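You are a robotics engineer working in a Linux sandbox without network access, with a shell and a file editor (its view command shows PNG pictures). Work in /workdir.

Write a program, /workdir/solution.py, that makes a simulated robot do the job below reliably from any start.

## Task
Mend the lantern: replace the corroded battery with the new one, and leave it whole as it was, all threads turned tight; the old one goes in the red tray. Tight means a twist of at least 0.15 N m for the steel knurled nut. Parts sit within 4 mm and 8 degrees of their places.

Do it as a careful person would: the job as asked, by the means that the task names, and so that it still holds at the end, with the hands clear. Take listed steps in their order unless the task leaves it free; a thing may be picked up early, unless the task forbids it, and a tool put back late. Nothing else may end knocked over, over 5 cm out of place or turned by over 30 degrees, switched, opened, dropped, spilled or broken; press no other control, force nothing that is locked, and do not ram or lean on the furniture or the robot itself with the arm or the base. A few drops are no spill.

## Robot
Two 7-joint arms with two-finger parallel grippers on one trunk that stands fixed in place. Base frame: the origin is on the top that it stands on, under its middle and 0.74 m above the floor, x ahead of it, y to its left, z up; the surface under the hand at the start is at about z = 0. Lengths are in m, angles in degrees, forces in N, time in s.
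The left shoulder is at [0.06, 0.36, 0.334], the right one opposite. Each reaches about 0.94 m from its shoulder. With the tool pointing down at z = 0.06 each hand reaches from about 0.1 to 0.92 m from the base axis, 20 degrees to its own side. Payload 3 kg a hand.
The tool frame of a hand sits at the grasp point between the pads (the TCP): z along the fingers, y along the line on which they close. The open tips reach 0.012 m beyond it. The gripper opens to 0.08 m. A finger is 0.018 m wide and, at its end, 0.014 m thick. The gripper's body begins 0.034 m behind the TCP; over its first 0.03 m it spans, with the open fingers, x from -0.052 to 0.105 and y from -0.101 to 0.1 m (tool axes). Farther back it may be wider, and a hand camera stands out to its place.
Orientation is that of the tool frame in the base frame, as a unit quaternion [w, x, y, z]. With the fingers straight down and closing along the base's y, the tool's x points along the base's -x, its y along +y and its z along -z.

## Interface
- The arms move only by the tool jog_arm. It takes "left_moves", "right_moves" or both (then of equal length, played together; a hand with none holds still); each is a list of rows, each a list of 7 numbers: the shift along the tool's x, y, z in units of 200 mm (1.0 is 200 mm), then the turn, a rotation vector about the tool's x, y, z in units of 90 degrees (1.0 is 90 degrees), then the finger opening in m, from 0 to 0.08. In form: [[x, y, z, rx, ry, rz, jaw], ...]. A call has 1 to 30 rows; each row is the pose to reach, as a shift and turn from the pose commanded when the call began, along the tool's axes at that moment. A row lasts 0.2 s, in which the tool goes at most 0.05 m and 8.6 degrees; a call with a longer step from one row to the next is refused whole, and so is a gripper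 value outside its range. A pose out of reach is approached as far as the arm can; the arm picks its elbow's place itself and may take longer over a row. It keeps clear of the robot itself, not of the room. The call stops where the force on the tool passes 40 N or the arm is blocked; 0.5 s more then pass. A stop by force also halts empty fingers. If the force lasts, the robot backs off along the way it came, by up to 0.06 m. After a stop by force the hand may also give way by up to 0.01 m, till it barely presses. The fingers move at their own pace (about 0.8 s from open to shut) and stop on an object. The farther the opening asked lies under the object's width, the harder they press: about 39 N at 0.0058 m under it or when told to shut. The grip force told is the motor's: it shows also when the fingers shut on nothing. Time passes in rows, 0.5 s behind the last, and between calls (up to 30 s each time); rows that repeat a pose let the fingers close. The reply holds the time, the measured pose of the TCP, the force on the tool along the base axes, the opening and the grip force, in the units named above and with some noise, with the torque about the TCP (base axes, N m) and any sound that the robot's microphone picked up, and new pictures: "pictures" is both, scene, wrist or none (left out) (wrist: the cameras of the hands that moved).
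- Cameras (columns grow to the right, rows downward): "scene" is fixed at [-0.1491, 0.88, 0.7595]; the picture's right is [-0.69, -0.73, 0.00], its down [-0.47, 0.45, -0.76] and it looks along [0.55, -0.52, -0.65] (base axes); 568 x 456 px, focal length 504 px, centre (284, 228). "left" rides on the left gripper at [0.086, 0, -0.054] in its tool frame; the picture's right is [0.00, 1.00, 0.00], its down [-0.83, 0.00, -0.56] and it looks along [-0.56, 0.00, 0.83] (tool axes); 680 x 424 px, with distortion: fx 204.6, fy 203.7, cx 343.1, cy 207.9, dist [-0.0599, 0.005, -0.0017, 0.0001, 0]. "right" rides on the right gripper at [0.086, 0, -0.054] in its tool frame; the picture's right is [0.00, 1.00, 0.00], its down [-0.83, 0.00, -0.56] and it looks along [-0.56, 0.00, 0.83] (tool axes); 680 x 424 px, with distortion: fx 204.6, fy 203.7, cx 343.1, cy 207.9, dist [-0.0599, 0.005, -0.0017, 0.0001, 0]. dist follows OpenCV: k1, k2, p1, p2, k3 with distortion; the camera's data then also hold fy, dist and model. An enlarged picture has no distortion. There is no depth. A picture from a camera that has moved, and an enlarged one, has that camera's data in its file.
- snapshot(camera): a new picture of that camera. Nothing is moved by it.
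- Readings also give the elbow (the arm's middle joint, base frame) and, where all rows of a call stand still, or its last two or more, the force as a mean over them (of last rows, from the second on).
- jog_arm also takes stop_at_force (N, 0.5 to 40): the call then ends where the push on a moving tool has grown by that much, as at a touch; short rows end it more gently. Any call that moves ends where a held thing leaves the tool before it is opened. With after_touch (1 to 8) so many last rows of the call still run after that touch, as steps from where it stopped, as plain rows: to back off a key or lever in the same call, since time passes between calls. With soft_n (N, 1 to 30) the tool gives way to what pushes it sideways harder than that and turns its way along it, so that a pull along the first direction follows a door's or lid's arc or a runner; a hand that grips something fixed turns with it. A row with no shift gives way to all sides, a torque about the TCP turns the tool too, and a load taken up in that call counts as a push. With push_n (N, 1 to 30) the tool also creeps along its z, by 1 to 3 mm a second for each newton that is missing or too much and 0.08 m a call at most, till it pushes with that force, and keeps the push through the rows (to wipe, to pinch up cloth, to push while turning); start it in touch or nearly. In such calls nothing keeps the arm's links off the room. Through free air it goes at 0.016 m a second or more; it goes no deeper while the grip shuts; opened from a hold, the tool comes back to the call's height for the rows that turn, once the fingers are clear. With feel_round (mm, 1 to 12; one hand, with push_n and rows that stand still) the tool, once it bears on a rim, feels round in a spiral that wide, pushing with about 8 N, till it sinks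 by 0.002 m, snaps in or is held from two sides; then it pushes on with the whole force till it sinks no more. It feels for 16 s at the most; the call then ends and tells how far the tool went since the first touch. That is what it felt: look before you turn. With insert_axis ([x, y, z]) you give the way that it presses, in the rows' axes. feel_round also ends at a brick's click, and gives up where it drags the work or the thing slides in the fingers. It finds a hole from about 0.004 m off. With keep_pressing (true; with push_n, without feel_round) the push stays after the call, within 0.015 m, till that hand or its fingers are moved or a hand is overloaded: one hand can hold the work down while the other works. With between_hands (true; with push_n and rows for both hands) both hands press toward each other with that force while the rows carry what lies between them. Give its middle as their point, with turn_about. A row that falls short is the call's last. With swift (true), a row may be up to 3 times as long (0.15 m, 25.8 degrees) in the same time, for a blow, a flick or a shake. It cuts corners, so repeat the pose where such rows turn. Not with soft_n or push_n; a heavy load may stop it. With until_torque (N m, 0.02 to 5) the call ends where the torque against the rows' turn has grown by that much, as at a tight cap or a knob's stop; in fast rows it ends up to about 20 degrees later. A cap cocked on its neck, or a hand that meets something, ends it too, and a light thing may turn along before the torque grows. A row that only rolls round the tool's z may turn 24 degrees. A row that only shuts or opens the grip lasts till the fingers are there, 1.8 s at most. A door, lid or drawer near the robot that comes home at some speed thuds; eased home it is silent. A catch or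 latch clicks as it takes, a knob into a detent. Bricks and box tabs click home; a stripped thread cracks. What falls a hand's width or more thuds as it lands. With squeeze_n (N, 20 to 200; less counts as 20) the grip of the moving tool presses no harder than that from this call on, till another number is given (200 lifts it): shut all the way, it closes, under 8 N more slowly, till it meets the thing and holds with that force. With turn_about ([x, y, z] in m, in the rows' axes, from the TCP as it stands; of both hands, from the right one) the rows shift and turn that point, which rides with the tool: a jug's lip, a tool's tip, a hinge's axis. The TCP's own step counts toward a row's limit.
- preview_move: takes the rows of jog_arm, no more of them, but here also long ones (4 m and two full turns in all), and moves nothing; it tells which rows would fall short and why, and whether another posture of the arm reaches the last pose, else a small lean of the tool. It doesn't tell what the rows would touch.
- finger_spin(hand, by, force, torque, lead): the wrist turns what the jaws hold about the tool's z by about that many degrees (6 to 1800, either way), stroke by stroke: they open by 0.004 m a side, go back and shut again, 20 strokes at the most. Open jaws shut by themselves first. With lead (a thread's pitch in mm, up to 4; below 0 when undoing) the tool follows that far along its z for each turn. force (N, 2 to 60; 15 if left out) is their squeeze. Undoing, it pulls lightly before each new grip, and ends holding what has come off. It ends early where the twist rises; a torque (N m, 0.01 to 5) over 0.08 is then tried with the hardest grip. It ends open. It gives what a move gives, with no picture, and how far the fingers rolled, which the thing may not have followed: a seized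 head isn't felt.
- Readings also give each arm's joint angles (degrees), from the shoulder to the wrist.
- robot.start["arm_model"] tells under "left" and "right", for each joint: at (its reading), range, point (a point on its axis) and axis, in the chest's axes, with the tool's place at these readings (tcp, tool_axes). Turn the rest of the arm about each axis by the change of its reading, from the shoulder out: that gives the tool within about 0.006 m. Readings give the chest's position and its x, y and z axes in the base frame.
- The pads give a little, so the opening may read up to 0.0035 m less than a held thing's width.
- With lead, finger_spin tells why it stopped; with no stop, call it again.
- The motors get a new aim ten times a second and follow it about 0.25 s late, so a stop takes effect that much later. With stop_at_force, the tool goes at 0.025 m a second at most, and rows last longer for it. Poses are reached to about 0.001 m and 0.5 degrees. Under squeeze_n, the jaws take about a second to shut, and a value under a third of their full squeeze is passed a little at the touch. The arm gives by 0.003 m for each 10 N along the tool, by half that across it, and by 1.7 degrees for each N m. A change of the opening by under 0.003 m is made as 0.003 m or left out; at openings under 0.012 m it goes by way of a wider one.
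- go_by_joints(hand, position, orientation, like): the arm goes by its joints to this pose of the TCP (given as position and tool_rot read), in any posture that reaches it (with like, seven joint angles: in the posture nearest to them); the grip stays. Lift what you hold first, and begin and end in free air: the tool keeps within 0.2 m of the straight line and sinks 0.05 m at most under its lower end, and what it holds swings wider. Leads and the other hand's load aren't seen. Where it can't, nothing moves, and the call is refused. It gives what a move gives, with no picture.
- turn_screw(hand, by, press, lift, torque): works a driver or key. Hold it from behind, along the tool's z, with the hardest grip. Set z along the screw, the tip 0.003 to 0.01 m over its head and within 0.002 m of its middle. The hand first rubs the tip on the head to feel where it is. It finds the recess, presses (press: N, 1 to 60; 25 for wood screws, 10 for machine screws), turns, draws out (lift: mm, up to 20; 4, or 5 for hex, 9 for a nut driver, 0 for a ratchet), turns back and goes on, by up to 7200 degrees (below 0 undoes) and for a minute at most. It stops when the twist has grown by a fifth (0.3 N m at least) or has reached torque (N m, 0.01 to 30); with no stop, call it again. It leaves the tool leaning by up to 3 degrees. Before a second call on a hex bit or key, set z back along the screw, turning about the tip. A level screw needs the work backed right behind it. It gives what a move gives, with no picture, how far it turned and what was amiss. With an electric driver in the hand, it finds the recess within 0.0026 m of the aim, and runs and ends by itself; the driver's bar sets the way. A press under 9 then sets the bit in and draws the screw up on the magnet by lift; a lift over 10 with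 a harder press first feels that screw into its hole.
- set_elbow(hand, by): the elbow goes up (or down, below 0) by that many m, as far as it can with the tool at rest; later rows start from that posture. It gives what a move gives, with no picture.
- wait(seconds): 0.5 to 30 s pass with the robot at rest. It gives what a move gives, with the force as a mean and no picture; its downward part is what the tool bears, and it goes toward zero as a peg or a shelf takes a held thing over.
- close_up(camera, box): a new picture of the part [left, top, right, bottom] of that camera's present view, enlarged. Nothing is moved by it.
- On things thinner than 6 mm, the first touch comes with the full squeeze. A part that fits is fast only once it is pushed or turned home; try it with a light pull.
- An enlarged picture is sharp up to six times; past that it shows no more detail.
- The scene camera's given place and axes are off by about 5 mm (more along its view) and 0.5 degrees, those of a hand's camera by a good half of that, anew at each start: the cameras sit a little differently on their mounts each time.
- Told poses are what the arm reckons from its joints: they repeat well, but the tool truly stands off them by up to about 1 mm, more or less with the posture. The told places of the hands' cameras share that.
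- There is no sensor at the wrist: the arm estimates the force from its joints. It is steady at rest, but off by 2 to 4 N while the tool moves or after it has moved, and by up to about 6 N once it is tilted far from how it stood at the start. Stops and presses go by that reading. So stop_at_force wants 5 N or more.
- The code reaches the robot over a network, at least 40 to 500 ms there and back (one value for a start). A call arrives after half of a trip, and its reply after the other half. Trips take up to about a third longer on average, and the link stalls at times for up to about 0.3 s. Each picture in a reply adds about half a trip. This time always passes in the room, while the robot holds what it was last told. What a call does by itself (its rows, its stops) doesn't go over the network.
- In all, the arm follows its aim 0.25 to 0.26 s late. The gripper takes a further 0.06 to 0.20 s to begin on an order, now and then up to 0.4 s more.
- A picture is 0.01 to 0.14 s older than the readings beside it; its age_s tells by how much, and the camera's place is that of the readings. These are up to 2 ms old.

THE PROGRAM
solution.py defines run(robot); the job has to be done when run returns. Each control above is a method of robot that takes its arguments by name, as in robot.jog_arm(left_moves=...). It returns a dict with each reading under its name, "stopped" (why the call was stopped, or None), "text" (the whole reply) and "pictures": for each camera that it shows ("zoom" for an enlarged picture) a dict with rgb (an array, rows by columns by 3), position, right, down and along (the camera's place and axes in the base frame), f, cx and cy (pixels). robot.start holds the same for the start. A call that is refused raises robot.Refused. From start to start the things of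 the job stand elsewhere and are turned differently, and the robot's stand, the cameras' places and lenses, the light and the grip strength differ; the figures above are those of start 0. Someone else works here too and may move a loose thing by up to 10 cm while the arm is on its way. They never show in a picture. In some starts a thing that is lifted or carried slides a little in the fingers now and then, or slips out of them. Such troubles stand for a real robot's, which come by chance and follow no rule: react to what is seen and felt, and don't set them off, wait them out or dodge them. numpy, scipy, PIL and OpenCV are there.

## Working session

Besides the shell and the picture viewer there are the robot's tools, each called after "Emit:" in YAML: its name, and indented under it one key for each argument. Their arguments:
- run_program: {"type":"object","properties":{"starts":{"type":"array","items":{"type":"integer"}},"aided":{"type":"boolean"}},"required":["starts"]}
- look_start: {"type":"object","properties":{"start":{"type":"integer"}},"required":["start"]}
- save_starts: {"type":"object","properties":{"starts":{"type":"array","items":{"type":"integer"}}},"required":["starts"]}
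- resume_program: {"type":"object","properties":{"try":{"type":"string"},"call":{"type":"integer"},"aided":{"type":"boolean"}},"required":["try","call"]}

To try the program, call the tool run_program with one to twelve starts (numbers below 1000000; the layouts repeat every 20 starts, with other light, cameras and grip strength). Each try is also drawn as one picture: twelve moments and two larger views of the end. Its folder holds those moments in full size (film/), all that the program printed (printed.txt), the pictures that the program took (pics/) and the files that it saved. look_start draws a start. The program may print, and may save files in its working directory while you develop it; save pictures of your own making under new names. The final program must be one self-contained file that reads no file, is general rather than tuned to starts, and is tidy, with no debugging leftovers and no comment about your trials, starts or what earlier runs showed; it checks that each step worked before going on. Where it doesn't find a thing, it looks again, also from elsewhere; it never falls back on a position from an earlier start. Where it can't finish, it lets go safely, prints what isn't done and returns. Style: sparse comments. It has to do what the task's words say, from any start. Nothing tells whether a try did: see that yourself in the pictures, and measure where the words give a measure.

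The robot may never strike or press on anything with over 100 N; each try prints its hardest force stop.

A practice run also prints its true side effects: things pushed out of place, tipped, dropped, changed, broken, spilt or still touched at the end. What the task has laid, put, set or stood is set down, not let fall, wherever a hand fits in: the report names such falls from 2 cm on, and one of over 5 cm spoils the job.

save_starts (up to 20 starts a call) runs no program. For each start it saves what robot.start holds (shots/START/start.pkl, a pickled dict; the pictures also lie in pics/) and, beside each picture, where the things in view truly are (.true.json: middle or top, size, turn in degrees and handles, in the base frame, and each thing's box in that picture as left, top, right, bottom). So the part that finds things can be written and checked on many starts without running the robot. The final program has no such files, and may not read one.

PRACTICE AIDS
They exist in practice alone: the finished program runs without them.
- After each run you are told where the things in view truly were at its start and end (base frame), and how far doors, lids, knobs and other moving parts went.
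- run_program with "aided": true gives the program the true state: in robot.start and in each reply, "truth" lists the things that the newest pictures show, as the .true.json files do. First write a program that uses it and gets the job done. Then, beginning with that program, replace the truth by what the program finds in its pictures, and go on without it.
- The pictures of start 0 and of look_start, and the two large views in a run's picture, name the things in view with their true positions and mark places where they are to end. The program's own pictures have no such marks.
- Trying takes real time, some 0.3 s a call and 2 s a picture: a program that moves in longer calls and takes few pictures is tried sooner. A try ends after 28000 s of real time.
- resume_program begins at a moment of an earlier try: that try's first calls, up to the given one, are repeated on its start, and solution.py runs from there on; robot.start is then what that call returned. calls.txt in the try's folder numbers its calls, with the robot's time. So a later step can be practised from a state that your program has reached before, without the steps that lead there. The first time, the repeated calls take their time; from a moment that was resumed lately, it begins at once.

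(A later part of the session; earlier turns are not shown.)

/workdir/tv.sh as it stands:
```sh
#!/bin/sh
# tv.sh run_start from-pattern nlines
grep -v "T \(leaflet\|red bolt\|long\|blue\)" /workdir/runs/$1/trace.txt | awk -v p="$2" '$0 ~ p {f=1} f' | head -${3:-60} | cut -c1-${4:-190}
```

Emit:
run_program:
  starts: [0,2,3,4,5,6,7,9]
  aided: true

```text
start 0: the program ran to its end; ended at 635 s after 283 calls; force stops 0; side effects: ln bridge is still touched; picture: runs/016_start0/film.png
truly, at the start (base frame, m): orange lantern middle [0.285, 0.407, 0.074], turned -96.0 degrees; new battery middle [0.262, 0.219, 0.053], turned -92.0 degrees; lantern hood middle [0.308, 0.405, 0.101], turned -96.0 degrees; lantern handle middle [0.308, 0.405, 0.147], turned -96.0 degrees; steel knurled nut middle [0.313, 0.447, 0.138], turned -96.0 degrees; steel knurled nut middle [0.304, 0.362, 0.138], turned -96.0 degrees; scrap tray top [0.312, 0.608, 0.004], turned -81.0 degrees; leaflet middle [0.582, -0.12, 0.133], turned -90.0 degrees; long valve cover middle [0.398, 0.03, 0.007], turned -90.0 degrees; leaflet middle [0.546, 0.417, 0.133], turned -90.0 degrees; red tray middle [0.312, 0.608, 0.015], turned -81.0 degrees; refilled battery middle [0.298, -0.12, 0.058], turned -90.0 degrees; rubber valve cap middle [0.283, 0.002, 0.006], turned -90.0 degrees; rubber valve cap middle [0.283, 0.048, 0.006], turned -90.0 degrees; rubber valve cap middle [0.283, 0.094, 0.006], turned -90.0 degrees
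truly, at the end (base frame, m): orange lantern middle [0.337, 0.446, 0.074], turned -71.0 degrees; new battery middle [0.358, 0.454, 0.058], turned -71.0 degrees; contact bridge middle [0.354, 0.46, 0.153], turned -71.0 degrees; lantern hood middle [0.131, 0.05, 0.024], turned -140.0 degrees; lantern handle middle [0.4, 0.19, 0.022], turned -40.0 degrees; steel knurled nut middle [0.42, 0.71, 0.007], turned -74.0 degrees; steel knurled nut middle [0.129, 0.668, 0.007], turned 94.0 degrees; corroded battery middle [0.313, 0.606, 0.057], turned -75.0 degrees; scrap tray top [0.312, 0.608, 0.004], turned -81.0 degrees; leaflet middle [0.546, 0.417, 0.133], turned -90.0 degrees; red tray middle [0.312, 0.608, 0.015], turned -81.0 degrees; red bolt carton middle [0.408, 0.284, 0.01], turned -98.0 degrees; leaflet middle [0.582, -0.12, 0.133], turned -90.0 degrees; refilled battery middle [0.298, -0.12, 0.058], turned -90.0 degrees; flat brown box inner wall middle [0.183, 0.77, 0.002], turned to 0.0 degrees (shut 90.0, open 0.0); blue gauge carton middle [0.368, 0.82, 0.01], turned -86.0 degrees
truly, parts that move: flat brown box inner wall turns from 90 (shut) to 0 (open) degrees: 0 at the start, 0 to 0 on the way, 0 at the end; flat brown box right front ear turns from 90 (shut) to 0 (open) degrees: -0 at the start, -0 to -0 on the way, -0 at the end; flat brown box wall top turns from 90 (shut) to 0 (open) degrees: -0 at the start, -0 to -0 on the way, -0 at the end; flat brown box right side turns from 90 (shut) to 0 (open) degrees: -0 at the start, -0 to -0 on the way, -0 at the end; flat brown box front wall turns from 90 (shut) to 0 (open) degrees: -0 at the start, -0 to -0 on the way, -0 at the end; flat brown box left front ear turns from 90 (shut) to 0 (open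) degrees: -0 at the start, -0 to -0 on the way, -0 at the end; flat brown box left side turns from 90 (shut) to 0 (open) degrees: -0 at the start, -0 to -0 on the way, -0 at the end
Not done: the contact bridge does not go home
t=635 calls=283

start 2: the program ran to its end; ended at 821 s after 380 calls; force stops 1, the hardest at 40 N; side effects: ln nut0 is still touched; picture: runs/016_start2/film.png
truly, at the start (base frame, m): orange lantern middle [0.247, 0.388, 0.074], turned -49.0 degrees; new battery middle [0.257, 0.217, 0.053], turned -125.0 degrees; lantern hood middle [0.265, 0.403, 0.101], turned -49.0 degrees; lantern handle middle [0.265, 0.403, 0.147], turned -49.0 degrees; steel knurled nut middle [0.236, 0.436, 0.138], turned -49.0 degrees; steel knurled nut middle [0.293, 0.371, 0.138], turned -49.0 degrees; scrap tray top [0.225, 0.575, 0.004], turned -121.0 degrees; leaflet middle [0.582, -0.12, 0.133], turned -90.0 degrees; leaflet middle [0.581, 0.401, 0.133], turned -100.0 degrees; long valve cover middle [0.398, 0.03, 0.007], turned -90.0 degrees; red tray middle [0.225, 0.575, 0.015], turned -121.0 degrees
truly, at the end (base frame, m): orange lantern middle [0.353, 0.442, 0.074], turned -85.0 degrees; new battery middle [0.376, 0.445, 0.058], turned -84.0 degrees; lantern hood middle [0.377, 0.446, 0.101], turned -85.0 degrees; lantern handle middle [0.376, 0.445, 0.147], turned -85.0 degrees; steel knurled nut middle [0.377, 0.445, 0.176], turned -53.0 degrees; steel knurled nut middle [0.38, 0.401, 0.138], turned -87.0 degrees; corroded battery middle [0.247, 0.587, 0.057], turned -76.0 degrees; scrap tray top [0.225, 0.575, 0.004], turned -121.0 degrees; leaflet middle [0.581, 0.401, 0.133], turned -100.0 degrees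; red bolt carton middle [0.408, 0.284, 0.01], turned -98.0 degrees; red tray middle [0.225, 0.575, 0.015], turned -121.0 degrees; leaflet middle [0.582, -0.12, 0.133], turned -90.0 degrees; refilled battery middle [0.298, -0.12, 0.058], turned -90.0 degrees; rubber valve cap middle [0.283, 0.094, 0.006], turned -90.0 degrees; blue gauge carton middle [0.368, 0.82, 0.01], turned -86.0 degrees; rubber valve cap middle [0.233, 0.094, 0.006], turned -90.0 degrees
truly, parts that move: flat brown box inner wall turns from 90 (shut) to 0 (open) degrees: 0 at the start, 0 to 0 on the way, 0 at the end; flat brown box right front ear turns from 90 (shut) to 0 (open) degrees: -0 at the start, -0 to -0 on the way, -0 at the end; flat brown box wall top turns from 90 (shut) to 0 (open) degrees: -0 at the start, -0 to -0 on the way, -0 at the end; flat brown box front wall turns from 90 (shut) to 0 (open) degrees: -0 at the start, -0 to -0 on the way, -0 at the end; flat brown box right side turns from 90 (shut) to 0 (open) degrees: -0 at the start, -0 to -0 on the way, -0 at the end; flat brown box left front ear turns from 90 (shut) to 0 (open) degrees: -0 at the start, -0 to -0 on the way, -0 at the end
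Not done: the way is blocked
t=821 calls=380

start 3: the program ran to its end; ended at 442 s after 195 calls; force stops 0; side effects: ln cell is still touched; picture: runs/016_start3/film.png
truly, at the start (base frame, m): orange lantern middle [0.268, 0.379, 0.074], turned -82.0 degrees; new battery middle [0.321, 0.265, 0.053], turned -101.0 degrees; lantern hood middle [0.29, 0.383, 0.101], turned -82.0 degrees; lantern handle middle [0.29, 0.383, 0.147], turned -82.0 degrees; steel knurled nut middle [0.284, 0.425, 0.138], turned -82.0 degrees; steel knurled nut middle [0.296, 0.34, 0.138], turned -82.0 degrees; scrap tray top [0.208, 0.582, 0.004], turned -97.0 degrees; leaflet middle [0.582, -0.12, 0.133], turned -90.0 degrees; long valve cover middle [0.398, 0.03, 0.007], turned -90.0 degrees; leaflet middle [0.55, 0.368, 0.133], turned -92.0 degrees; refilled battery middle [0.298, -0.12, 0.058], turned -90.0 degrees; rubber valve cap middle [0.283, 0.002, 0.006], turned -90.0 degrees; rubber valve cap middle [0.283, 0.048, 0.006], turned -90.0 degrees; rubber valve cap middle [0.283, 0.094, 0.006], turned -90.0 degrees; red tray middle [0.208, 0.582, 0.015], turned -97.0 degrees; rubber valve cap middle [0.233, 0.002, 0.006], turned -90.0 degrees
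truly, at the end (base frame, m): orange lantern middle [0.333, 0.47, 0.074], turned -56.0 degrees; new battery middle [0.34, 0.219, 0.075], turned -80.0 degrees; contact bridge middle [0.3, 0.15, 0.006], turned -60.0 degrees; lantern hood middle [0.341, 0.681, 0.024], turned 80.0 degrees; lantern handle middle [0.49, 0.66, 0.022], turned -140.0 degrees; steel knurled nut middle [0.39, 0.621, 0.007], turned -61.0 degrees; steel knurled nut middle [0.421, 0.67, 0.007], turned 134.0 degrees; corroded battery middle [0.234, 0.598, 0.057], turned -60.0 degrees; scrap tray top [0.209, 0.582, 0.004], turned -97.0 degrees; red bolt carton middle [0.408, 0.284, 0.01], turned -98.0 degrees; rubber valve cap middle [0.283, 0.094, 0.006], turned -90.0 degrees; rubber valve cap middle [0.233, 0.094, 0.006], turned -90.0 degrees; rubber valve cap middle [0.283, 0.048, 0.006], turned -90.0 degrees; long valve cover middle [0.398, 0.03, 0.007], turned -90.0 degrees; rubber valve cap middle [0.233, 0.048, 0.006], turned -90.0 degrees; rubber valve cap middle [0.283, 0.002, 0.006], turned -90.0 degrees
truly, parts that move: flat brown box right front ear turns from 90 (shut) to 0 (open) degrees: -0 at the start, -0 to -0 on the way, -0 at the end; flat brown box inner wall turns from 90 (shut) to 0 (open) degrees: 0 at the start, 0 to 0 on the way, 0 at the end; flat brown box wall top turns from 90 (shut) to 0 (open) degrees: -0 at the start, -0 to -0 on the way, -0 at the end; flat brown box front wall turns from 90 (shut) to 0 (open) degrees: -0 at the start, -0 to -0 on the way, -0 at the end; flat brown box right side turns from 90 (shut) to 0 (open) degrees: -0 at the start, -0 to -0 on the way, -0 at the end; flat brown box left front ear turns from 90 (shut) to 0 (open) degrees: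 -0 at the start, -0 to -0 on the way, -0 at the end
Not done: the new battery is not in the hand
t=442 calls=195

start 4: the program ran to its end; ended at 786 s after 378 calls; force stops 2, the hardest at 46 N; side effects: ln nut0 is still touched; ln handle is still touched; picture: runs/016_start4/film.png
truly, at the start (base frame, m): orange lantern middle [0.289, 0.418, 0.074], turned -99.0 degrees; new battery middle [0.325, 0.298, 0.053], turned -60.0 degrees; lantern hood middle [0.311, 0.415, 0.101], turned -99.0 degrees; lantern handle middle [0.311, 0.415, 0.147], turned -99.0 degrees; steel knurled nut middle [0.318, 0.457, 0.138], turned -99.0 degrees; steel knurled nut middle [0.305, 0.372, 0.138], turned -99.0 degrees; scrap tray top [0.338, 0.589, 0.004], turned -122.0 degrees; red tray middle [0.338, 0.589, 0.015], turned -122.0 degrees; leaflet middle [0.582, -0.12, 0.133], turned -90.0 degrees; leaflet middle [0.613, 0.321, 0.133], turned -89.0 degrees; red bolt carton middle [0.408, 0.284, 0.01], turned -98.0 degrees; long valve cover middle [0.398, 0.03, 0.007], turned -90.0 degrees
truly, at the end (base frame, m): orange lantern middle [0.375, 0.443, 0.074], turned -102.0 degrees; new battery middle [0.397, 0.438, 0.058], turned -103.0 degrees; lantern hood middle [0.398, 0.439, 0.101], turned -102.0 degrees; lantern handle middle [0.397, 0.439, 0.147], turned -101.0 degrees; steel knurled nut middle [0.401, 0.458, 0.141], turned -81.0 degrees; steel knurled nut middle [0.388, 0.396, 0.138], turned -97.0 degrees; corroded battery middle [0.339, 0.587, 0.057], turned -90.0 degrees; scrap tray top [0.338, 0.589, 0.004], turned -122.0 degrees; red tray middle [0.338, 0.589, 0.015], turned -122.0 degrees; red bolt carton middle [0.408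, 0.284, 0.01], turned -98.0 degrees; leaflet middle [0.613, 0.321, 0.133], turned -89.0 degrees; leaflet middle [0.582, -0.12, 0.133], turned -90.0 degrees; refilled battery middle [0.298, -0.12, 0.058], turned -90.0 degrees; blue gauge carton middle [0.368, 0.82, 0.01], turned -86.0 degrees; flat brown box right front ear middle [0.288, 0.821, 0.002], turned to -0.0 degrees (shut 90.0, open 0.0); flat brown box inner wall middle [0.183, 0.77, 0.002], turned to 0.0 degrees (shut 90.0, open 0.0)
truly, parts that move: flat brown box inner wall turns from 90 (shut) to 0 (open) degrees: 0 at the start, 0 to 0 on the way, 0 at the end; flat brown box right front ear turns from 90 (shut) to 0 (open) degrees: -0 at the start, -0 to -0 on the way, -0 at the end; flat brown box wall top turns from 90 (shut) to 0 (open) degrees: -0 at the start, -0 to -0 on the way, -0 at the end; flat brown box front wall turns from 90 (shut) to 0 (open) degrees: -0 at the start, -0 to -0 on the way, -0 at the end; flat brown box right side turns from 90 (shut) to 0 (open) degrees: -0 at the start, -0 to -0 on the way, -0 at the end; flat brown box left front ear turns from 90 (shut) to 0 (open) degrees: -0 at the start, -0 to -0 on the way, -0 at the end; flat brown box left side turns from 90 (shut) to 0 (open) degrees: -0 at the start, -0 to -0 on the way, -0 at the end
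Not done: the nut does not go home
t=786 calls=378

start 5: the program ran to its end; ended at 981 s after 483 calls; force stops 0; side effects: none; picture: runs/016_start5/film.png
truly, at the start (base frame, m): orange lantern middle [0.239, 0.361, 0.074], turned -105.0 degrees; new battery middle [0.211, 0.244, 0.053], turned -85.0 degrees; lantern hood middle [0.261, 0.354, 0.101], turned -105.0 degrees; lantern handle middle [0.261, 0.354, 0.147], turned -105.0 degrees; steel knurled nut middle [0.273, 0.396, 0.138], turned -105.0 degrees; steel knurled nut middle [0.25, 0.313, 0.138], turned -105.0 degrees; scrap tray top [0.202, 0.636, 0.004], turned -86.0 degrees; leaflet middle [0.576, 0.425, 0.133], turned -81.0 degrees; leaflet middle [0.582, -0.12, 0.133], turned -90.0 degrees; long valve cover middle [0.398, 0.03, 0.007], turned -90.0 degrees; red bolt carton middle [0.408, 0.284, 0.01], turned -98.0 degrees; red tray middle [0.202, 0.636, 0.015], turned -86.0 degrees
truly, at the end (base frame, m): orange lantern middle [0.24, 0.359, 0.074], turned -104.0 degrees; new battery middle [0.263, 0.353, 0.058], turned -104.0 degrees; lantern hood middle [0.262, 0.352, 0.101], turned -105.0 degrees; lantern handle middle [0.262, 0.353, 0.147], turned -105.0 degrees; steel knurled nut middle [0.273, 0.395, 0.138], turned -110.0 degrees; steel knurled nut middle [0.252, 0.312, 0.138], turned -94.0 degrees; corroded battery middle [0.203, 0.644, 0.057], turned -60.0 degrees; scrap tray top [0.202, 0.636, 0.004], turned -86.0 degrees; red bolt carton middle [0.408, 0.284, 0.01], turned -98.0 degrees; leaflet middle [0.576, 0.425, 0.133], turned -81.0 degrees; rubber valve cap middle [0.283, 0.094, 0.006], turned -90.0 degrees; rubber valve cap middle [0.233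, 0.094, 0.006], turned -90.0 degrees; leaflet middle [0.582, -0.12, 0.133], turned -90.0 degrees; rubber valve cap middle [0.283, 0.048, 0.006], turned -90.0 degrees; red tray middle [0.202, 0.636, 0.015], turned -86.0 degrees; rubber valve cap middle [0.233, 0.048, 0.006], turned -90.0 degrees
truly, parts that move: flat brown box inner wall turns from 90 (shut) to 0 (open) degrees: 0 at the start, 0 to 0 on the way, 0 at the end; flat brown box right front ear turns from 90 (shut) to 0 (open) degrees: -0 at the start, -0 to -0 on the way, -0 at the end; flat brown box wall top turns from 90 (shut) to 0 (open) degrees: -0 at the start, -0 to -0 on the way, -0 at the end; flat brown box front wall turns from 90 (shut) to 0 (open) degrees: -0 at the start, -0 to -0 on the way, -0 at the end; flat brown box right side turns from 90 (shut) to 0 (open) degrees: -0 at the start, -0 to -0 on the way, -0 at the end; flat brown box left front ear turns from 90 (shut) to 0 (open) degrees: -0 at the start, -0 to -0 on the way, -0 at the end
t=981 calls=483

start 6: the program ran to its end; ended at 484 s after 181 calls; force stops 0; side effects: none; picture: runs/016_start6/film.png
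truly, at the start (base frame, m): orange lantern middle [0.271, 0.425, 0.074], turned -78.0 degrees; new battery middle [0.308, 0.284, 0.053], turned -105.0 degrees; lantern hood middle [0.294, 0.43, 0.101], turned -78.0 degrees; lantern handle middle [0.294, 0.43, 0.147], turned -78.0 degrees; steel knurled nut middle [0.284, 0.472, 0.138], turned -78.0 degrees; steel knurled nut middle [0.303, 0.388, 0.138], turned -78.0 degrees; scrap tray top [0.227, 0.601, 0.004], turned -122.0 degrees; leaflet middle [0.582, -0.12, 0.133], turned -90.0 degrees; leaflet middle [0.584, 0.364, 0.133], turned -80.0 degrees; long valve cover middle [0.398, 0.03, 0.007], turned -90.0 degrees; red tray middle [0.227, 0.601, 0.015], turned -122.0 degrees; refilled battery middle [0.298, -0.12, 0.058], turned -90.0 degrees; red bolt carton middle [0.408, 0.284, 0.01], turned -98.0 degrees
truly, at the end (base frame, m): orange lantern middle [0.337, 0.461, 0.074], turned -62.0 degrees; new battery middle [0.308, 0.284, 0.053], turned -105.0 degrees; contact bridge middle [0.15, 0.059, 0.006], turned -120.0 degrees; lantern hood middle [0.321, 0.17, 0.024], turned -40.0 degrees; lantern handle middle [0.511, 0.65, 0.022], turned -140.0 degrees; steel knurled nut middle [0.42, 0.64, 0.007], turned -40.0 degrees; steel knurled nut middle [0.401, 0.689, 0.007], turned 125.0 degrees; corroded battery middle [0.358, 0.471, 0.058], turned -62.0 degrees; scrap tray top [0.227, 0.601, 0.004], turned -122.0 degrees; red tray middle [0.227, 0.601, 0.015], turned -122.0 degrees; flat brown box inner wall middle [0.183, 0.77, 0.002], turned to 0.0 degrees (shut 90.0, open 0.0); flat brown box wall top middle [0.183, 0.796, 0.002], turned to -0.0 degrees (shut 90.0, open 0.0); flat brown box right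 front ear middle [0.288, 0.821, 0.002], turned to -0.0 degrees (shut 90.0, open 0.0); flat brown box front wall middle [0.183, 0.823, 0.002], turned to -0.0 degrees (shut 90.0, open 0.0); blue gauge carton middle [0.368, 0.82, 0.01], turned -86.0 degrees; flat brown box left front ear middle [0.078, 0.821, 0.002], turned to -0.0 degrees (shut 90.0, open 0.0)
truly, parts that move: flat brown box right front ear turns from 90 (shut) to 0 (open) degrees: -0 at the start, -0 to -0 on the way, -0 at the end; flat brown box inner wall turns from 90 (shut) to 0 (open) degrees: 0 at the start, 0 to 0 on the way, 0 at the end; flat brown box wall top turns from 90 (shut) to 0 (open) degrees: -0 at the start, -0 to -0 on the way, -0 at the end; flat brown box front wall turns from 90 (shut) to 0 (open) degrees: -0 at the start, -0 to -0 on the way, -0 at the end; flat brown box right side turns from 90 (shut) to 0 (open) degrees: -0 at the start, -0 to -0 on the way, -0 at the end; flat brown box left front ear turns from 90 (shut) to 0 (open) degrees: -0 at the start, -0 to -0 on the way, -0 at the end
Not done: the corroded battery is not in the hand
t=483 calls=181

start 7: the program ran to its end; ended at 990 s after 488 calls; force stops 0; side effects: none; picture: runs/016_start7/film.png
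truly, at the start (base frame, m): orange lantern middle [0.265, 0.409, 0.074], turned -105.0 degrees; new battery middle [0.215, 0.207, 0.053], turned -133.0 degrees; lantern hood middle [0.288, 0.403, 0.101], turned -105.0 degrees; lantern handle middle [0.288, 0.403, 0.147], turned -105.0 degrees; steel knurled nut middle [0.298, 0.445, 0.138], turned -105.0 degrees; steel knurled nut middle [0.277, 0.362, 0.138], turned -105.0 degrees; scrap tray top [0.333, 0.61, 0.004], turned -111.0 degrees; leaflet middle [0.604, 0.443, 0.133], turned -83.0 degrees; leaflet middle [0.582, -0.12, 0.133], turned -90.0 degrees; long valve cover middle [0.398, 0.03, 0.007], turned -90.0 degrees; red tray middle [0.333, 0.61, 0.015], turned -111.0 degrees; red bolt carton middle [0.408, 0.284, 0.01], turned -98.0 degrees; rubber valve cap middle [0.283, 0.094, 0.006], turned -90.0 degrees
truly, at the end (base frame, m): orange lantern middle [0.266, 0.409, 0.074], turned -105.0 degrees; new battery middle [0.288, 0.403, 0.058], turned -105.0 degrees; lantern hood middle [0.287, 0.403, 0.101], turned -105.0 degrees; lantern handle middle [0.288, 0.404, 0.147], turned -104.0 degrees; steel knurled nut middle [0.299, 0.445, 0.138], turned 102.0 degrees; steel knurled nut middle [0.277, 0.362, 0.138], turned 112.0 degrees; corroded battery middle [0.334, 0.609, 0.057], turned -75.0 degrees; scrap tray top [0.333, 0.61, 0.004], turned -111.0 degrees; red bolt carton middle [0.408, 0.284, 0.01], turned -98.0 degrees; red tray middle [0.333, 0.61, 0.015], turned -111.0 degrees; leaflet middle [0.604, 0.443, 0.133], turned -83.0 degrees; leaflet middle [0.582, -0.12, 0.133], turned -90.0 degrees; rubber valve cap middle [0.283, 0.094, 0.006], turned -90.0 degrees; rubber valve cap middle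 [0.233, 0.094, 0.006], turned -90.0 degrees; refilled battery middle [0.298, -0.12, 0.058], turned -90.0 degrees; rubber valve cap middle [0.283, 0.048, 0.006], turned -90.0 degrees
truly, parts that move: flat brown box inner wall turns from 90 (shut) to 0 (open) degrees: 0 at the start, 0 to 0 on the way, 0 at the end; flat brown box right front ear turns from 90 (shut) to 0 (open) degrees: -0 at the start, -0 to -0 on the way, -0 at the end; flat brown box wall top turns from 90 (shut) to 0 (open) degrees: -0 at the start, -0 to -0 on the way, -0 at the end; flat brown box front wall turns from 90 (shut) to 0 (open) degrees: -0 at the start, -0 to -0 on the way, -0 at the end; flat brown box left front ear turns from 90 (shut) to 0 (open) degrees: -0 at the start, -0 to -0 on the way, -0 at the end; flat brown box left side turns from 90 (shut) to 0 (open) degrees: -0 at the start, -0 to -0 on the way, -0 at the end; flat brown box right side turns from 90 (shut) to 0 (open) degrees: -0 at the start, -0 to -0 on the way, -0 at the end
t=989 calls=488

start 9: the program ran to its end; ended at 470 s after 191 calls; force stops 0; side effects: none; picture: runs/016_start9/film.png
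truly, at the start (base frame, m): orange lantern middle [0.265, 0.378, 0.074], turned -107.0 degrees; new battery middle [0.175, 0.246, 0.053], turned -67.0 degrees; lantern hood middle [0.287, 0.371, 0.101], turned -107.0 degrees; lantern handle middle [0.287, 0.371, 0.147], turned -107.0 degrees; steel knurled nut middle [0.3, 0.412, 0.138], turned -107.0 degrees; steel knurled nut middle [0.275, 0.33, 0.138], turned -107.0 degrees; scrap tray top [0.207, 0.583, 0.004], turned -84.0 degrees; leaflet middle [0.582, -0.12, 0.133], turned -90.0 degrees; long valve cover middle [0.398, 0.03, 0.007], turned -90.0 degrees; leaflet middle [0.606, 0.428, 0.133], turned -93.0 degrees; red tray middle [0.207, 0.583, 0.015], turned -84.0 degrees; red bolt carton middle [0.408, 0.284, 0.01], turned -98.0 degrees; refilled battery middle [0.298, -0.12, 0.058], turned -90.0 degrees; rubber valve cap middle [0.283, 0.048, 0.006], turned -90.0 degrees; rubber valve cap middle [0.283, 0.002, 0.006], turned -90.0 degrees; rubber valve cap middle [0.283, 0.094, 0.006], turned -90.0 degrees
truly, at the end (base frame, m): orange lantern middle [0.356, 0.411, 0.074], turned -91.0 degrees; new battery middle [0.175, 0.246, 0.053], turned -67.0 degrees; contact bridge middle [0.15, 0.059, 0.006], turned -120.0 degrees; lantern hood middle [0.45, 0.68, 0.024], turned -80.0 degrees; lantern handle middle [0.351, 0.21, 0.022], turned -180.0 degrees; steel knurled nut middle [0.39, 0.57, 0.007], turned -45.0 degrees; steel knurled nut middle [0.39, 0.621, 0.007], turned -84.0 degrees; corroded battery middle [0.227, 0.603, 0.057], turned -120.0 degrees; scrap tray top [0.207, 0.583, 0.004], turned -84.0 degrees; red tray middle [0.207, 0.583, 0.015], turned -84.0 degrees; red bolt carton middle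 [0.408, 0.284, 0.01], turned -98.0 degrees; leaflet middle [0.606, 0.428, 0.133], turned -93.0 degrees; leaflet middle [0.582, -0.12, 0.133], turned -90.0 degrees; flat brown box inner wall middle [0.183, 0.77, 0.002], turned to 0.0 degrees (shut 90.0, open 0.0); refilled battery middle [0.298, -0.12, 0.058], turned -90.0 degrees; blue gauge carton middle [0.368, 0.82, 0.01], turned -86.0 degrees
truly, parts that move: flat brown box inner wall turns from 90 (shut) to 0 (open) degrees: 0 at the start, 0 to 0 on the way, 0 at the end; flat brown box right front ear turns from 90 (shut) to 0 (open) degrees: -0 at the start, -0 to -0 on the way, -0 at the end; flat brown box wall top turns from 90 (shut) to 0 (open) degrees: -0 at the start, -0 to -0 on the way, -0 at the end; flat brown box front wall turns from 90 (shut) to 0 (open) degrees: -0 at the start, -0 to -0 on the way, -0 at the end; flat brown box right side turns from 90 (shut) to 0 (open) degrees: -0 at the start, -0 to -0 on the way, -0 at the end; flat brown box left front ear turns from 90 (shut) to 0 (open) degrees: -0 at the start, -0 to -0 on the way, -0 at the end
Not done: row 1 steps farther than a row can; nothing moved
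t=470 calls=190
```

```bash
cd /workdir && for s in 0 2 3 4 5 6 7 9; do echo "== $s: $(grep -E '^    slide' runs/016_start$s/trace.txt | sed 's/    slide//; s/  */ /g' | tr '\n' ';')"; done; echo; echo 0; ./tv.sh 016_start0 "PICK_UP contact" 32 140; echo 3; tail -14 runs/016_start3/trace.txt | cut -c1-150; echo 6; tail -9 runs/016_start6/trace.txt | cut -c1-150; echo 9; tail -9 runs/016_start9/trace.txt | cut -c1-150
```

```text
== 0:  [-0.2 -0.1 -0.1] [-0.1 -0. 0.2]; [-0.3 -0. -0.6] [-0.1 -0.1 0.1]; [-1.3 -0.4 0.7] [-0. -0.6 0.1]; [0.4 0. 0.4] [-0.1 -0.4 0.1]; [ 0.2 -0.6 0.5] [ 0. -0. 0.]; [-0.2 0.1 0.2] [ 0.2 -0.2 0.1]; [ 0.1 0.1 -0.1] [-0. 0. 0.]; [ 0.1 0.6 -0. ] [-0.2 -0. 0.1]; [0. 0.1 0.1] [-0.1 0.1 -0.1]; [-0.2 0.3 1. ] [-0. 1. -0.3]; [0.2 0.1 0.3] [-0.1 -0. -0. ]; [-0.5 -0.2 -0.3] [-0. -0.2 -0. ]; [ 0.2 -0.3 0.3] [-0. -0.1 0. ]; [ 0.3 -0.5 0.1] [ 0.1 -0.7 -0.2]; [-3.7 0.2 4. ] [-0.1 -1.5 -0.1];
== 2:  [-0.4 -0.1 0.4] [-0. -0.1 -0.1]; [ 0.1 -0.6 0.8] [-0.1 0.1 -0.1]; [-1. 0.2 0.9] [ 0.1 -0.6 -0.1]; [ 0.2 -0.3 0.6] [-0. -0.8 -0.1]; [-0.2 0.2 0.1] [-0. 0. -0.1]; [ 0.5 -0.1 -0.4] [-0. 0. 0.]; [-0.2 -0.1 -0.2] [-0.1 -0. 0.1]; [ 0.1 0.3 -0.1] [-0. -0.1 0. ]; [ 0.1 0. -0.6] [0. 0.1 0.1]; [-0.2 0.2 -0.6] [ 0.1 -0.2 0.1]; [-0.4 -0.1 0.3] [-0.1 0. -0.1]; [-0.3 0. 0.3] [ 0. -0.1 -0.1]; [0.2 0.1 0.4] [ 0. 0.2 -0. ]; [-0. 0.2 0.1] [-0.1 0. -0.2]; [0.4 0.1 0.6] [ 0. 0.1 -0. ]; [-0.2 0. 0.4] [ 0.3 -0. 0.2]; [1. 0.1 0.2] [-0.1 0.3 0.1]; [-0.3 -0.3 0.7] [-0. 0.3 -0. ];
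== 3:  [-0.4 0.4 -0.1] [ 0.1 -0.3 -0.1]; [-0.7 0.4 0.6] [ 0. -0.1 -0.1]; [-0.4 0.3 -0.1] [-0. -0.2 0.1]; [-0.8 0.4 0.6] [-0.1 -0.4 0.1]; [-0.3 -0. 0.2] [-0. 0.1 0. ]; [-0.3 -0.2 -0.5] [ 0.2 -0.3 0. ]; [-0.3 0. -0.1] [ 0.1 -0. 0.1]; [-0.1 0.4 0.2] [-0.2 0. -0. ]; [-0.1 0.2 0.2] [0.2 0.2 0.1]; [-0. 0.1 0.1] [ 0.1 0.2 -0. ]; [-0. 0.1 -0. ] [-0.1 -0.3 -0.2]; [-0.2 -0.2 3.5] [-0.1 -0.3 -0. ];
== 4:  [-0.1 0. -0.2] [-0.1 -0.1 0.1]; [-0. 0.1 -0.7] [-0.1 -0.1 0. ]; [-2.2 0.1 1.4] [ 0.2 -1. 0.1]; [ 0.4 0.1 -0.4] [ 0. -1. 0.1]; [-0.2 0.2 -0.1] [ 0.1 0.1 -0. ]; [-0.2 0.4 -0.4] [ 0. -0.1 -0. ]; [ 0.5 0.1 -0. ] [ 0.1 -0. -0.1]; [-0.1 -0.2 0.1] [ 0.1 -0.1 -0. ]; [-0.2 0.3 0.2] [ 0.1 0.3 -0. ]; [0.3 0.2 0. ] [0.1 0.3 0. ]; [-0.5 0. 0.3] [ 0.1 -0. 0.1]; [-0.8 0.2 0.2] [0.1 0.1 0.1]; [-0.4 0.2 -0. ] [-0. 0.1 -0.1]; [-0.2 -0.2 0.1] [-0.1 0.1 -0.1]; [-0.4 -0. 0.7] [ 0. -0.3 0.1]; [0.1 0. 0.4] [-0.1 0.1 -0.1]; [-0.1 0.5 0.7] [ 0.1 -0.2 -0. ]; [-1.1 -0.3 0.8] [ 0. 0.4 -0. ]; [-1. -0.1 -1.7] [ 0. 0.1 -0. ];
== 5:  [-0.8 0.2 0.5] [-0. 0. 0.]; [-0.6 -0.3 0.1] [ 0. 0. -0.]; [ 0.1 0.1 -0.5] [ 0. 0. -0.]; [-0.1 -0.1 -0.3] [-0. -0.2 -0. ]; [-0.1 0.1 -0.1] [-0.1 -0. -0. ]; [ 0. -0.1 0.3] [-0. -0. 0.]; [-0.5 0.1 -0. ] [-0.1 0. -0. ]; [-0.1 0.2 0.5] [0. 0.1 0. ]; [-0.2 0.2 -0.8] [0. 0.2 0. ]; [-0.2 0.1 -0.2] [ 0.1 0. -0. ]; [ 0. 0.4 -0.4] [ 0. -0.4 -0. ]; [-0.3 -0.6 -0.2] [-0.1 -0.4 0.1]; [-0.3 0. 0.6] [-0.1 -1.1 -0.1]; [0.1 0.2 0.1] [ 0.1 -0.6 -0. ]; [-0. -0.4 0.4] [-0. -0.2 0. ]; [ 1. 0. -0.3] [ 0.1 -0.2 -0.1]; [0. 0.2 0.1] [ 0.1 -0.1 -0.2]; [-0.6 0.1 0.6] [-0. 0.6 0. ]; [-1.2 0.1 -1.6] [ 0. 0.2 -0. ];
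== 6:  [-0.4 0.1 0.3] [-0. -0.2 0.1]; [ 0. -0.4 0.3] [ 0. -0.1 -0.1]; [-0.7 -0.2 0.7] [-0. -0.4 0.1]; [-1.2 -0.1 0.7] [-0. -0.7 0.1]; [-0.1 0. -0.6] [ 0. -0. 0.]; [ 0.3 -0.2 -0. ] [0.2 0. 0.1]; [0.2 0.2 0.2] [0.1 0.1 0.2]; [0.6 0.6 0.2] [ 0. -0. 0.1]; [-0.1 0. 0.3] [ 0. 0.1 -0. ]; [-0.1 -0.1 -0.1] [ 0. 0.1 -0.1]; [-1.7 -0.6 2.5] [ 0.3 1.9 -0.2];
== 7:  [ 0.9 0. -0.2] [-0.3 -0. 0.1]; [ 1.2 0.1 -0.4] [-0.1 0.1 0.1]; [-1.8 0.1 0.9] [-0. -1. -0.]; [ 0.4 0.2 -0.1] [-0.1 -0.7 -0. ]; [-0.4 -0.4 -0.2] [-0. -0.1 -0. ]; [-0. 0.5 0.8] [-0.1 0. -0. ]; [-0.1 -0.3 -0.1] [-0. 0. -0.]; [ 0. -0.6 -0. ] [0. 0.1 0. ]; [-0. 0. 0.2] [0.1 0.2 0. ]; [0.5 0.3 0.3] [ 0.2 0.2 -0.1]; [-0.3 0. -0.2] [ 0. -0.1 -0.2]; [-0.7 0.4 -0.2] [-0.1 -0.1 -0.1]; [ 0.2 -0.1 0.4] [-0. 0.2 -0.1]; [0.1 0.1 0.3] [-0.1 0.1 -0.1]; [-0.1 -0.1 0.5] [0. 0. 0.1]; [-0.1 0.3 0.2] [-0.1 0.1 0. ]; [-0. -0.3 0.3] [ 0. -0.1 0.1]; [-0.7 -0.3 0.6] [-0. 0.6 0. ]; [-0.7 -0.1 -1.2] [0. 0.3 0. ];
== 9:  [ 1.3 0.2 -0.6] [-0.2 0.3 0. ]; [-0.1 -1.1 0.3] [-0.1 0.2 0. ]; [-2.2 -0.4 1.6] [-0.1 -1.2 -0. ]; [-0.1 0.1 -0.6] [-0.1 -1.3 -0. ]; [ 0.6 -0.5 0.1] [ 0. 0.2 -0.1]; [ 0.5 -0.4 0.2] [-0.1 0. -0.1]; [-0.3 0.2 0. ] [ 0. 0. -0.]; [-0.5 -0.2 -0.3] [-0.1 -0. 0.2]; [0. 0. 0.2] [0.1 0.2 0. ]; [-0.5 -0.1 -0.4] [-0.1 0.3 0. ]; [ 0.2 0.2 -0.2] [ 0. -0.2 0.2]; [ 0.2 0.4 -0.4] [-0. -0.2 0. ];

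0
PICK_UP contact bridge t539
  #218 t547 jog29  [0.159, -0.1202, 0.0751] yaw -20.4 tilt 0.1 f [-0.9, 0.5, 0.8] tz 0.02 w 0.0409  
  #219 close_up [216, 132, 463, 286]
    fit BRIDGE [ 0.1605 -0.1202  0.    ] yaw -20.2 tilt 0.0 moved [-0.1  0.2  0. ] 0.0 share 0.67 
  #220 t548 jog1  [0.1599, -0.1198, 0.0595] yaw -20.5 tilt 0.2 f [0.0, -0.3, -0.2] tz 0.09 w 0.0409  
  #221 t552 jog12 {'stop_at_force': 7} [0.1606, -0.1199, 0.0142] yaw -20.0 tilt 0.1 f [0.5, 0.1, -0.9] tz -0.03 w 0.0409  
  #222 t553 jog2  [0.1606, -0.1199, 0.0144] yaw -20.0 tilt 0.1 f [0.4, 0.0, -0.8] tz -0.04 w 0.0195  
  #223 close_up [191, 178, 481, 359]
    fit BRIDGE [ 0.1596 -0.1197  0.0015] yaw -20.2 tilt 0.3 moved [-1.   0.2  1.5] -0.2 share 0.74 
  #224 t556 jog4  [0.1602, -0.1198, 0.0344] yaw -20.0 tilt 0.1 f [0.7, 0.0, -1.8] tz -0.02 w 0.0195  
PUT_ON contact bridge t556
  #225 t563 jog29  [0.3738, 0.4109, 0.1773] yaw -70.9 tilt 0.1 f [-0.3, 0.1, -0.3] tz -0.01 w 0.0192  
  #226 close_up [56, 42, 564, 359]
      T contact bridge (0.373, 0.411, 0.164, -71.0, 0)
    fit BRIDGE [0.3749 0.408  0.1603] yaw -71.0 tilt 1.2 moved [ 1.6 -3.8 -4. ] 0.1 share 0.52 
    slide [-3.7  0.2  4. ] [-0.1 -1.5 -0.1]
    fit BODY [0.3585 0.4543 0.    ] yaw -70.6 tilt 0.0 moved [-0.3  0.3  0. ] 0.1 share 0.85 
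  #227 t565 jog2  [0.3571, 0.457, 0.1814] yaw -70.9 tilt 1.5 f [0.6, -0.8, -0.6] tz -0.07 w 0.0192  
  #228 t566 jog1  [0.3574, 0.4576, 0.1706] yaw -70.9 tilt 1.6 f [-0.6, -1.2, -0.2] tz 0.02 w 0.0192  
  #229 t567 jog21 {'stop_at_force': 6} [0.3578, 0.4576, 0.167] yaw -71.0 tilt 1.5 f [-0.1, -1.5, -0.7] tz 0.01 w 0.0192 STOP stopped in row 
  #230 t568 jog1  [0.3577, 0.4576, 0.17] yaw -70.9 tilt 1.6 f [-0.4, -0.8, -0.6] tz -0.05 w 0.0192  
  #231 t570 jog1  [0.3563, 0.4589, 0.1705] yaw -70.5 tilt 1.5 f [1.8, -0.5, -0.8] tz 0.01 w 0.0192  
  #232 t571 jog21 {'stop_at_force': 9} [0.3566, 0.4593, 0.1669] yaw -70.5 tilt 1.2 f [-0.6, -0.5, 0.3] tz 0.09 w 0.0192 STOP stopped in row 
  #233 t572 jog1  [0.3567, 0.4591, 0.1699] yaw -70.5 tilt 1.6 f [0.9, -1.4, -0.8] tz -0.06 w 0.0192  
  #234 t573 jog1  [0.3575, 0.4585, 0.1695] yaw -70.5 tilt 1.6 f [1.0, -1.1, -1.0] tz 0.01 w 0.0192  
  #235 t575 jog21 {'stop_at_force': 9} [0.3586, 0.4591, 0.1666] yaw -70.8 tilt 1.6 f [-0.2, -1.2, 0.7] tz -0.07 w 0.0192 STOP stopped in row
  #236 t576 jog1  [0.3584, 0.4588, 0.1694] yaw -70.6 tilt 1.9 f [0.0, -0.5, -0.7] tz 0.02 w 0.0192  
  #237 t577 jog1  [0.3581, 0.4571, 0.169] yaw -70.6 tilt 1.9 f [0.0, -0.9, -1.0] tz 0.0 w 0.0192  
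  #238 t579 jog20 {'stop_at_force': 9} [0.3584, 0.4569, 0.1667] yaw -70.7 tilt 1.7 f [-0.4, 0.4, -0.1] tz 0.04 w 0.0192 STOP stopped in row 
  #239 t580 jog1  [0.3583, 0.457, 0.1698] yaw -70.7 tilt 1.7 f [-0.3, -0.7, -0.1] tz 0.0 w 0.0192  
  #240 t581 jog1  [0.3577, 0.4564, 0.1696] yaw -70.7 tilt 1.7 f [1.0, -0.7, -0.8] tz 0.06 w 0.0192  
  #241 t582 jog21 {'stop_at_force': 9} [0.3577, 0.456, 0.1664] yaw -70.7 tilt 1.7 f [-0.2, -1.2, -0.3] tz -0.04 w 0.0192 STOP stopped in row
3
  #189 t432 jog1  [0.3288, 0.2637, 0.1307] yaw -10.6 tilt 10.1 f [-0.5, 0.6, 0.0] tz 0.22 w 0.0687  
  #190 t435 jog12 {'stop_at_force': 7} [0.3204, 0.2656, 0.0866] yaw -10.6 tilt 10.0 f [-0.9, 0.8, -0.2] tz 0.11 w 0.0687  
  #191 t437 jog2  [0.3203, 0.2655, 0.0866] yaw -10.6 tilt 10.0 f [-1.3, 1.6, 0.9] tz 0.13 w 0.047  
  #192 close_up [178, 167, 501, 369]
      T new battery (0.32, 0.265, 0.053, -101.0, 0)
    fit BATTERY [0.3197 0.2652 0.0011] yaw -100.7 tilt 0.5 moved [-0.9 -0.1  1.1] -0.1 share 0.89 
  #193 t439 jog4  [0.3204, 0.2655, 0.1052] yaw -10.6 tilt 10.0 f [0.1, 2.0, -6.8] tz 0.11 w 0.0469  
PARK new battery t439
SET_DOWN t439
  #194 t442 jog5  [0.3397, 0.2191, 0.1221] yaw 9.7 tilt 9.8 f [-0.1, 0.6, -5.3] tz 0.1 w 0.0469  
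  #195 close_up [179, 167, 502, 369]
      T new battery (0.34, 0.219, 0.074, -80.0, 0)
    fit BATTERY [0.3353 0.2196 0.0343] yaw -80.5 tilt 3.7 moved [-4.2  0.9 -2.2] -0.2 share 0.27 
!! Trouble the new battery is not in the hand
6
  #179 close_up [190, 146, 497, 337]
      T corroded battery (0.358, 0.471, 0.058, -62.0, 0)
    fit BATTERY [0.3557 0.4734 0.0429] yaw -61.3 tilt 2.3 moved [-1.6  0.8 -2.4] 0.2 share 0.39 
    slide [-1.7 -0.6  2.5] [ 0.3  1.9 -0.2]
SET_DOWN t478
  #180 t483 jog13  [0.235, 0.6187, 0.1403] yaw -45.1 tilt 2.1 f [0.8, -0.5, -0.4] tz 0.14 w 0.0  
  #181 close_up [190, 143, 494, 333]
    fit BATTERY [0.2344 0.6182 0.0407] yaw -44.9 tilt 0.8 moved [-0.1  0.6  0.2] -0.1 share 0.24 
!! Trouble the corroded battery is not in the hand
9
  #186 close_up [234, 125, 455, 263]
      T corroded battery (0.227, 0.603, 0.057, -120.0, 0)
    fit BATTERY [0.2265 0.6021 0.004 ] yaw -120.5 tilt 0.0 moved [ 0.3 -0.2  0. ] -0.6 share 0.67 
PICK_UP new battery t462
  #187 t467 jog18  [0.3109, 0.478, 0.1841] yaw -104.4 tilt 11.7 f [-0.2, 0.3, 0.4] tz 0.15 w 0.0688  left hand out of reach, approached as far as the 
  #188 close_up [198, 289, 394, 411]
    fit BATTERY [0.1727 0.2448 0.    ] yaw -67.2 tilt 0.0 moved [-2.2 -0.6  0. ] -0.7 share 1.00 
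  #189 t469 jog8  [0.3118, 0.4769, 0.1839] yaw -104.5 tilt 11.8 f [0.0, 0.1, 1.0] tz 0.07 w 0.0688  left hand out of reach, approached as far as the a
  #190 t470 jog30 {'stop_at_force': 7} [0.3117, 0.4738, 0.1831] yaw -103.6 tilt 12.1 f [0.3, -0.1, 1.4] tz 0.07 w 0.0688  left hand out of reach, appr
```

```bash
cd /workdir && echo 2; grep -v "T \(leaflet\|red bolt\|long\|blue\)" runs/016_start2/trace.txt | tail -22 | cut -c1-170; echo 4; grep -v "T \(leaflet\|red bolt\|long\|blue\)" runs/016_start4/trace.txt | tac | awk '{print} /PICK_UP/ {exit}' | tac | head -40 | cut -c1-170
```

```text
2
      T new battery (0.376, 0.445, 0.058, -84.0, 0)
      T contact bridge (0.376, 0.445, 0.111, -85.0, 0)
      T lantern hood (0.377, 0.446, 0.101, -85.0, 0)
      T lantern handle (0.376, 0.445, 0.147, -85.0, 0)
      T steel knurled nut (0.38, 0.401, 0.138, -87.0, 0)
    fit LIDDED [0.3756 0.4454 0.    ] yaw -84.8 tilt 0.0 moved [-1.3 -0.1  0. ] -0.5 share 0.65 
    fit NUT [0.3796 0.4012 0.131 ] yaw -84.6 tilt 0.0 moved [ 0.  -1.4  0. ] 0.2 share 0.79 
PICK_UP nut t806
  #373 t810 jog12  [0.3804, 0.6198, 0.075] yaw -120.3 tilt 0.1 f [-0.8, -0.4, 0.8] tz 0.0 w 0.044  
  #374 close_up [276, 170, 412, 255]
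      T steel knurled nut (0.38, 0.62, 0.007, -89.0, 0)
    fit NUT [0.3792 0.6192 0.    ] yaw -120.0 tilt 0.0 moved [-0.5 -0.   0. ] 0.0 share 0.84 
  #375 t812 jog1  [0.3793, 0.6183, 0.0609] yaw -120.2 tilt 0.1 f [-1.6, -0.7, 1.1] tz 0.13 w 0.044  
  #376 t815 jog12 {'stop_at_force': 7} [0.3794, 0.619, 0.0156] yaw -120.2 tilt 0.1 f [-0.7, -0.4, 0.8] tz 0.0 w 0.044  
  #377 t816 jog2  [0.3794, 0.6189, 0.0156] yaw -120.2 tilt 0.1 f [-0.7, -0.4, 0.9] tz -0.01 w 0.0211  
  #378 close_up [275, 237, 415, 324]
      T steel knurled nut (0.38, 0.62, 0.007, -88.0, 0)
    fit NUT [ 0.3786  0.6174 -0.0003] yaw -120.1 tilt 0.5 moved [-0.9 -1.6 -0.3] 0.1 share 0.91 
  #379 t818 jog4  [0.3794, 0.6188, 0.0355] yaw -120.2 tilt 0.1 f [-0.5, -1.3, -2.5] tz -0.02 w 0.0211  
PUT_ON nut t818
  #380 t821 jog11  [0.3765, 0.4433, 0.1829] yaw -84.6 tilt 0.4 f [1.1, 0.3, -0.1] tz -0.07 w 0.0211 STOP stopped in row 11 (left hand): the force on the tool passed  stop
!! Trouble the way is blocked
4
PICK_UP nut t761
  #364 t765 jog15  [0.4905, 0.5997, 0.075] yaw -39.9 tilt 0.2 f [-0.2, -3.1, -0.2] tz 0.04 w 0.0437  
  #365 close_up [279, 171, 415, 255]
    fit NUT [0.4903 0.5995 0.    ] yaw -37.9 tilt 0.0 moved [-0.2 -0.1  0. ] 2.1 share 0.76 
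  #366 t766 jog1  [0.4908, 0.5994, 0.0604] yaw -39.9 tilt 0.2 f [0.8, -1.8, -2.0] tz -0.11 w 0.0437  
  #367 t770 jog12 {'stop_at_force': 7} [0.4902, 0.5993, 0.0152] yaw -39.9 tilt 0.2 f [1.9, -1.7, -2.5] tz -0.01 w 0.0437  
  #368 t771 jog2  [0.4902, 0.5992, 0.0152] yaw -39.9 tilt 0.2 f [1.9, -1.7, -2.5] tz -0.01 w 0.021  
  #369 close_up [280, 240, 419, 326]
      T steel knurled nut (0.489, 0.6, 0.007, -16.0, 1)
    fit NUT [ 0.4921  0.5978 -0.0007] yaw -40.0 tilt 0.8 moved [ 2.  -1.4 -0.7] -0.1 share 0.76 
  #370 t773 jog4  [0.4905, 0.5992, 0.0349] yaw -40.0 tilt 0.2 f [0.4, -2.4, -0.6] tz -0.03 w 0.021  
PUT_ON nut t773
  #371 t777 jog17  [0.3902, 0.4123, 0.1818] yaw -102.5 tilt 0.4 f [-3.0, -3.4, 15.9] tz 0.0 w 0.0211  
  #372 close_up [131, 89, 512, 326]
      T steel knurled nut (0.391, 0.413, 0.176, -79.0, 0)
    fit NUT [0.3897 0.4091 0.1675] yaw -102.6 tilt 0.4 moved [-0.3 -0.9  1.7] 0.0 share 0.74 
    slide [-1.  -0.1 -1.7] [ 0.   0.1 -0. ]
    fit LIDDED [0.391  0.4135 0.    ] yaw -102.4 tilt 0.0 moved [-0.1 -0.6  0. ] -0.2 share 0.60 
  #373 t778 jog2  [0.3957, 0.4267, 0.1812] yaw -102.6 tilt 0.1 f [1.2, -0.4, 0.5] tz -0.31 w 0.0211 STOP stopped in row 2 (left hand): the force on the tool passed i stop
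  #374 t779 jog1  [0.4027, 0.4518, 0.1812] yaw -102.6 tilt 0.6 f [1.5, -5.3, 1.6] tz -0.12 w 0.021 STOP stopped in row 1 (left hand): the force on the tool passed i stops
  #375 t780 jog15 {'stop_at_force': 6} [0.4029, 0.4521, 0.1813] yaw -102.6 tilt 0.5 f [-0.1, -3.0, 0.5] tz -0.12 w 0.021 STOP stopped in row 2 (left hand): the force on t
  #376 t781 jog1  [0.4024, 0.452, 0.1838] yaw -102.6 tilt 0.5 f [-0.2, -2.4, -0.8] tz -0.17 w 0.021  stops so far: 2, the hardest at 46 N
  #377 t782 jog1  [0.4008, 0.4572, 0.1848] yaw -102.6 tilt 0.1 f [-0.5, -1.7, -1.4] tz -0.11 w 0.021  stops so far: 2, the hardest at 46 N
  #378 t786 jog16 {'stop_at_force': 9} [0.4014, 0.458, 0.1465] yaw -102.6 tilt 0.3 f [1.7, -2.0, -2.2] tz 0.04 w 0.021  stops so far: 2, the hardest at 46 N
!! Trouble the nut does not go home
```

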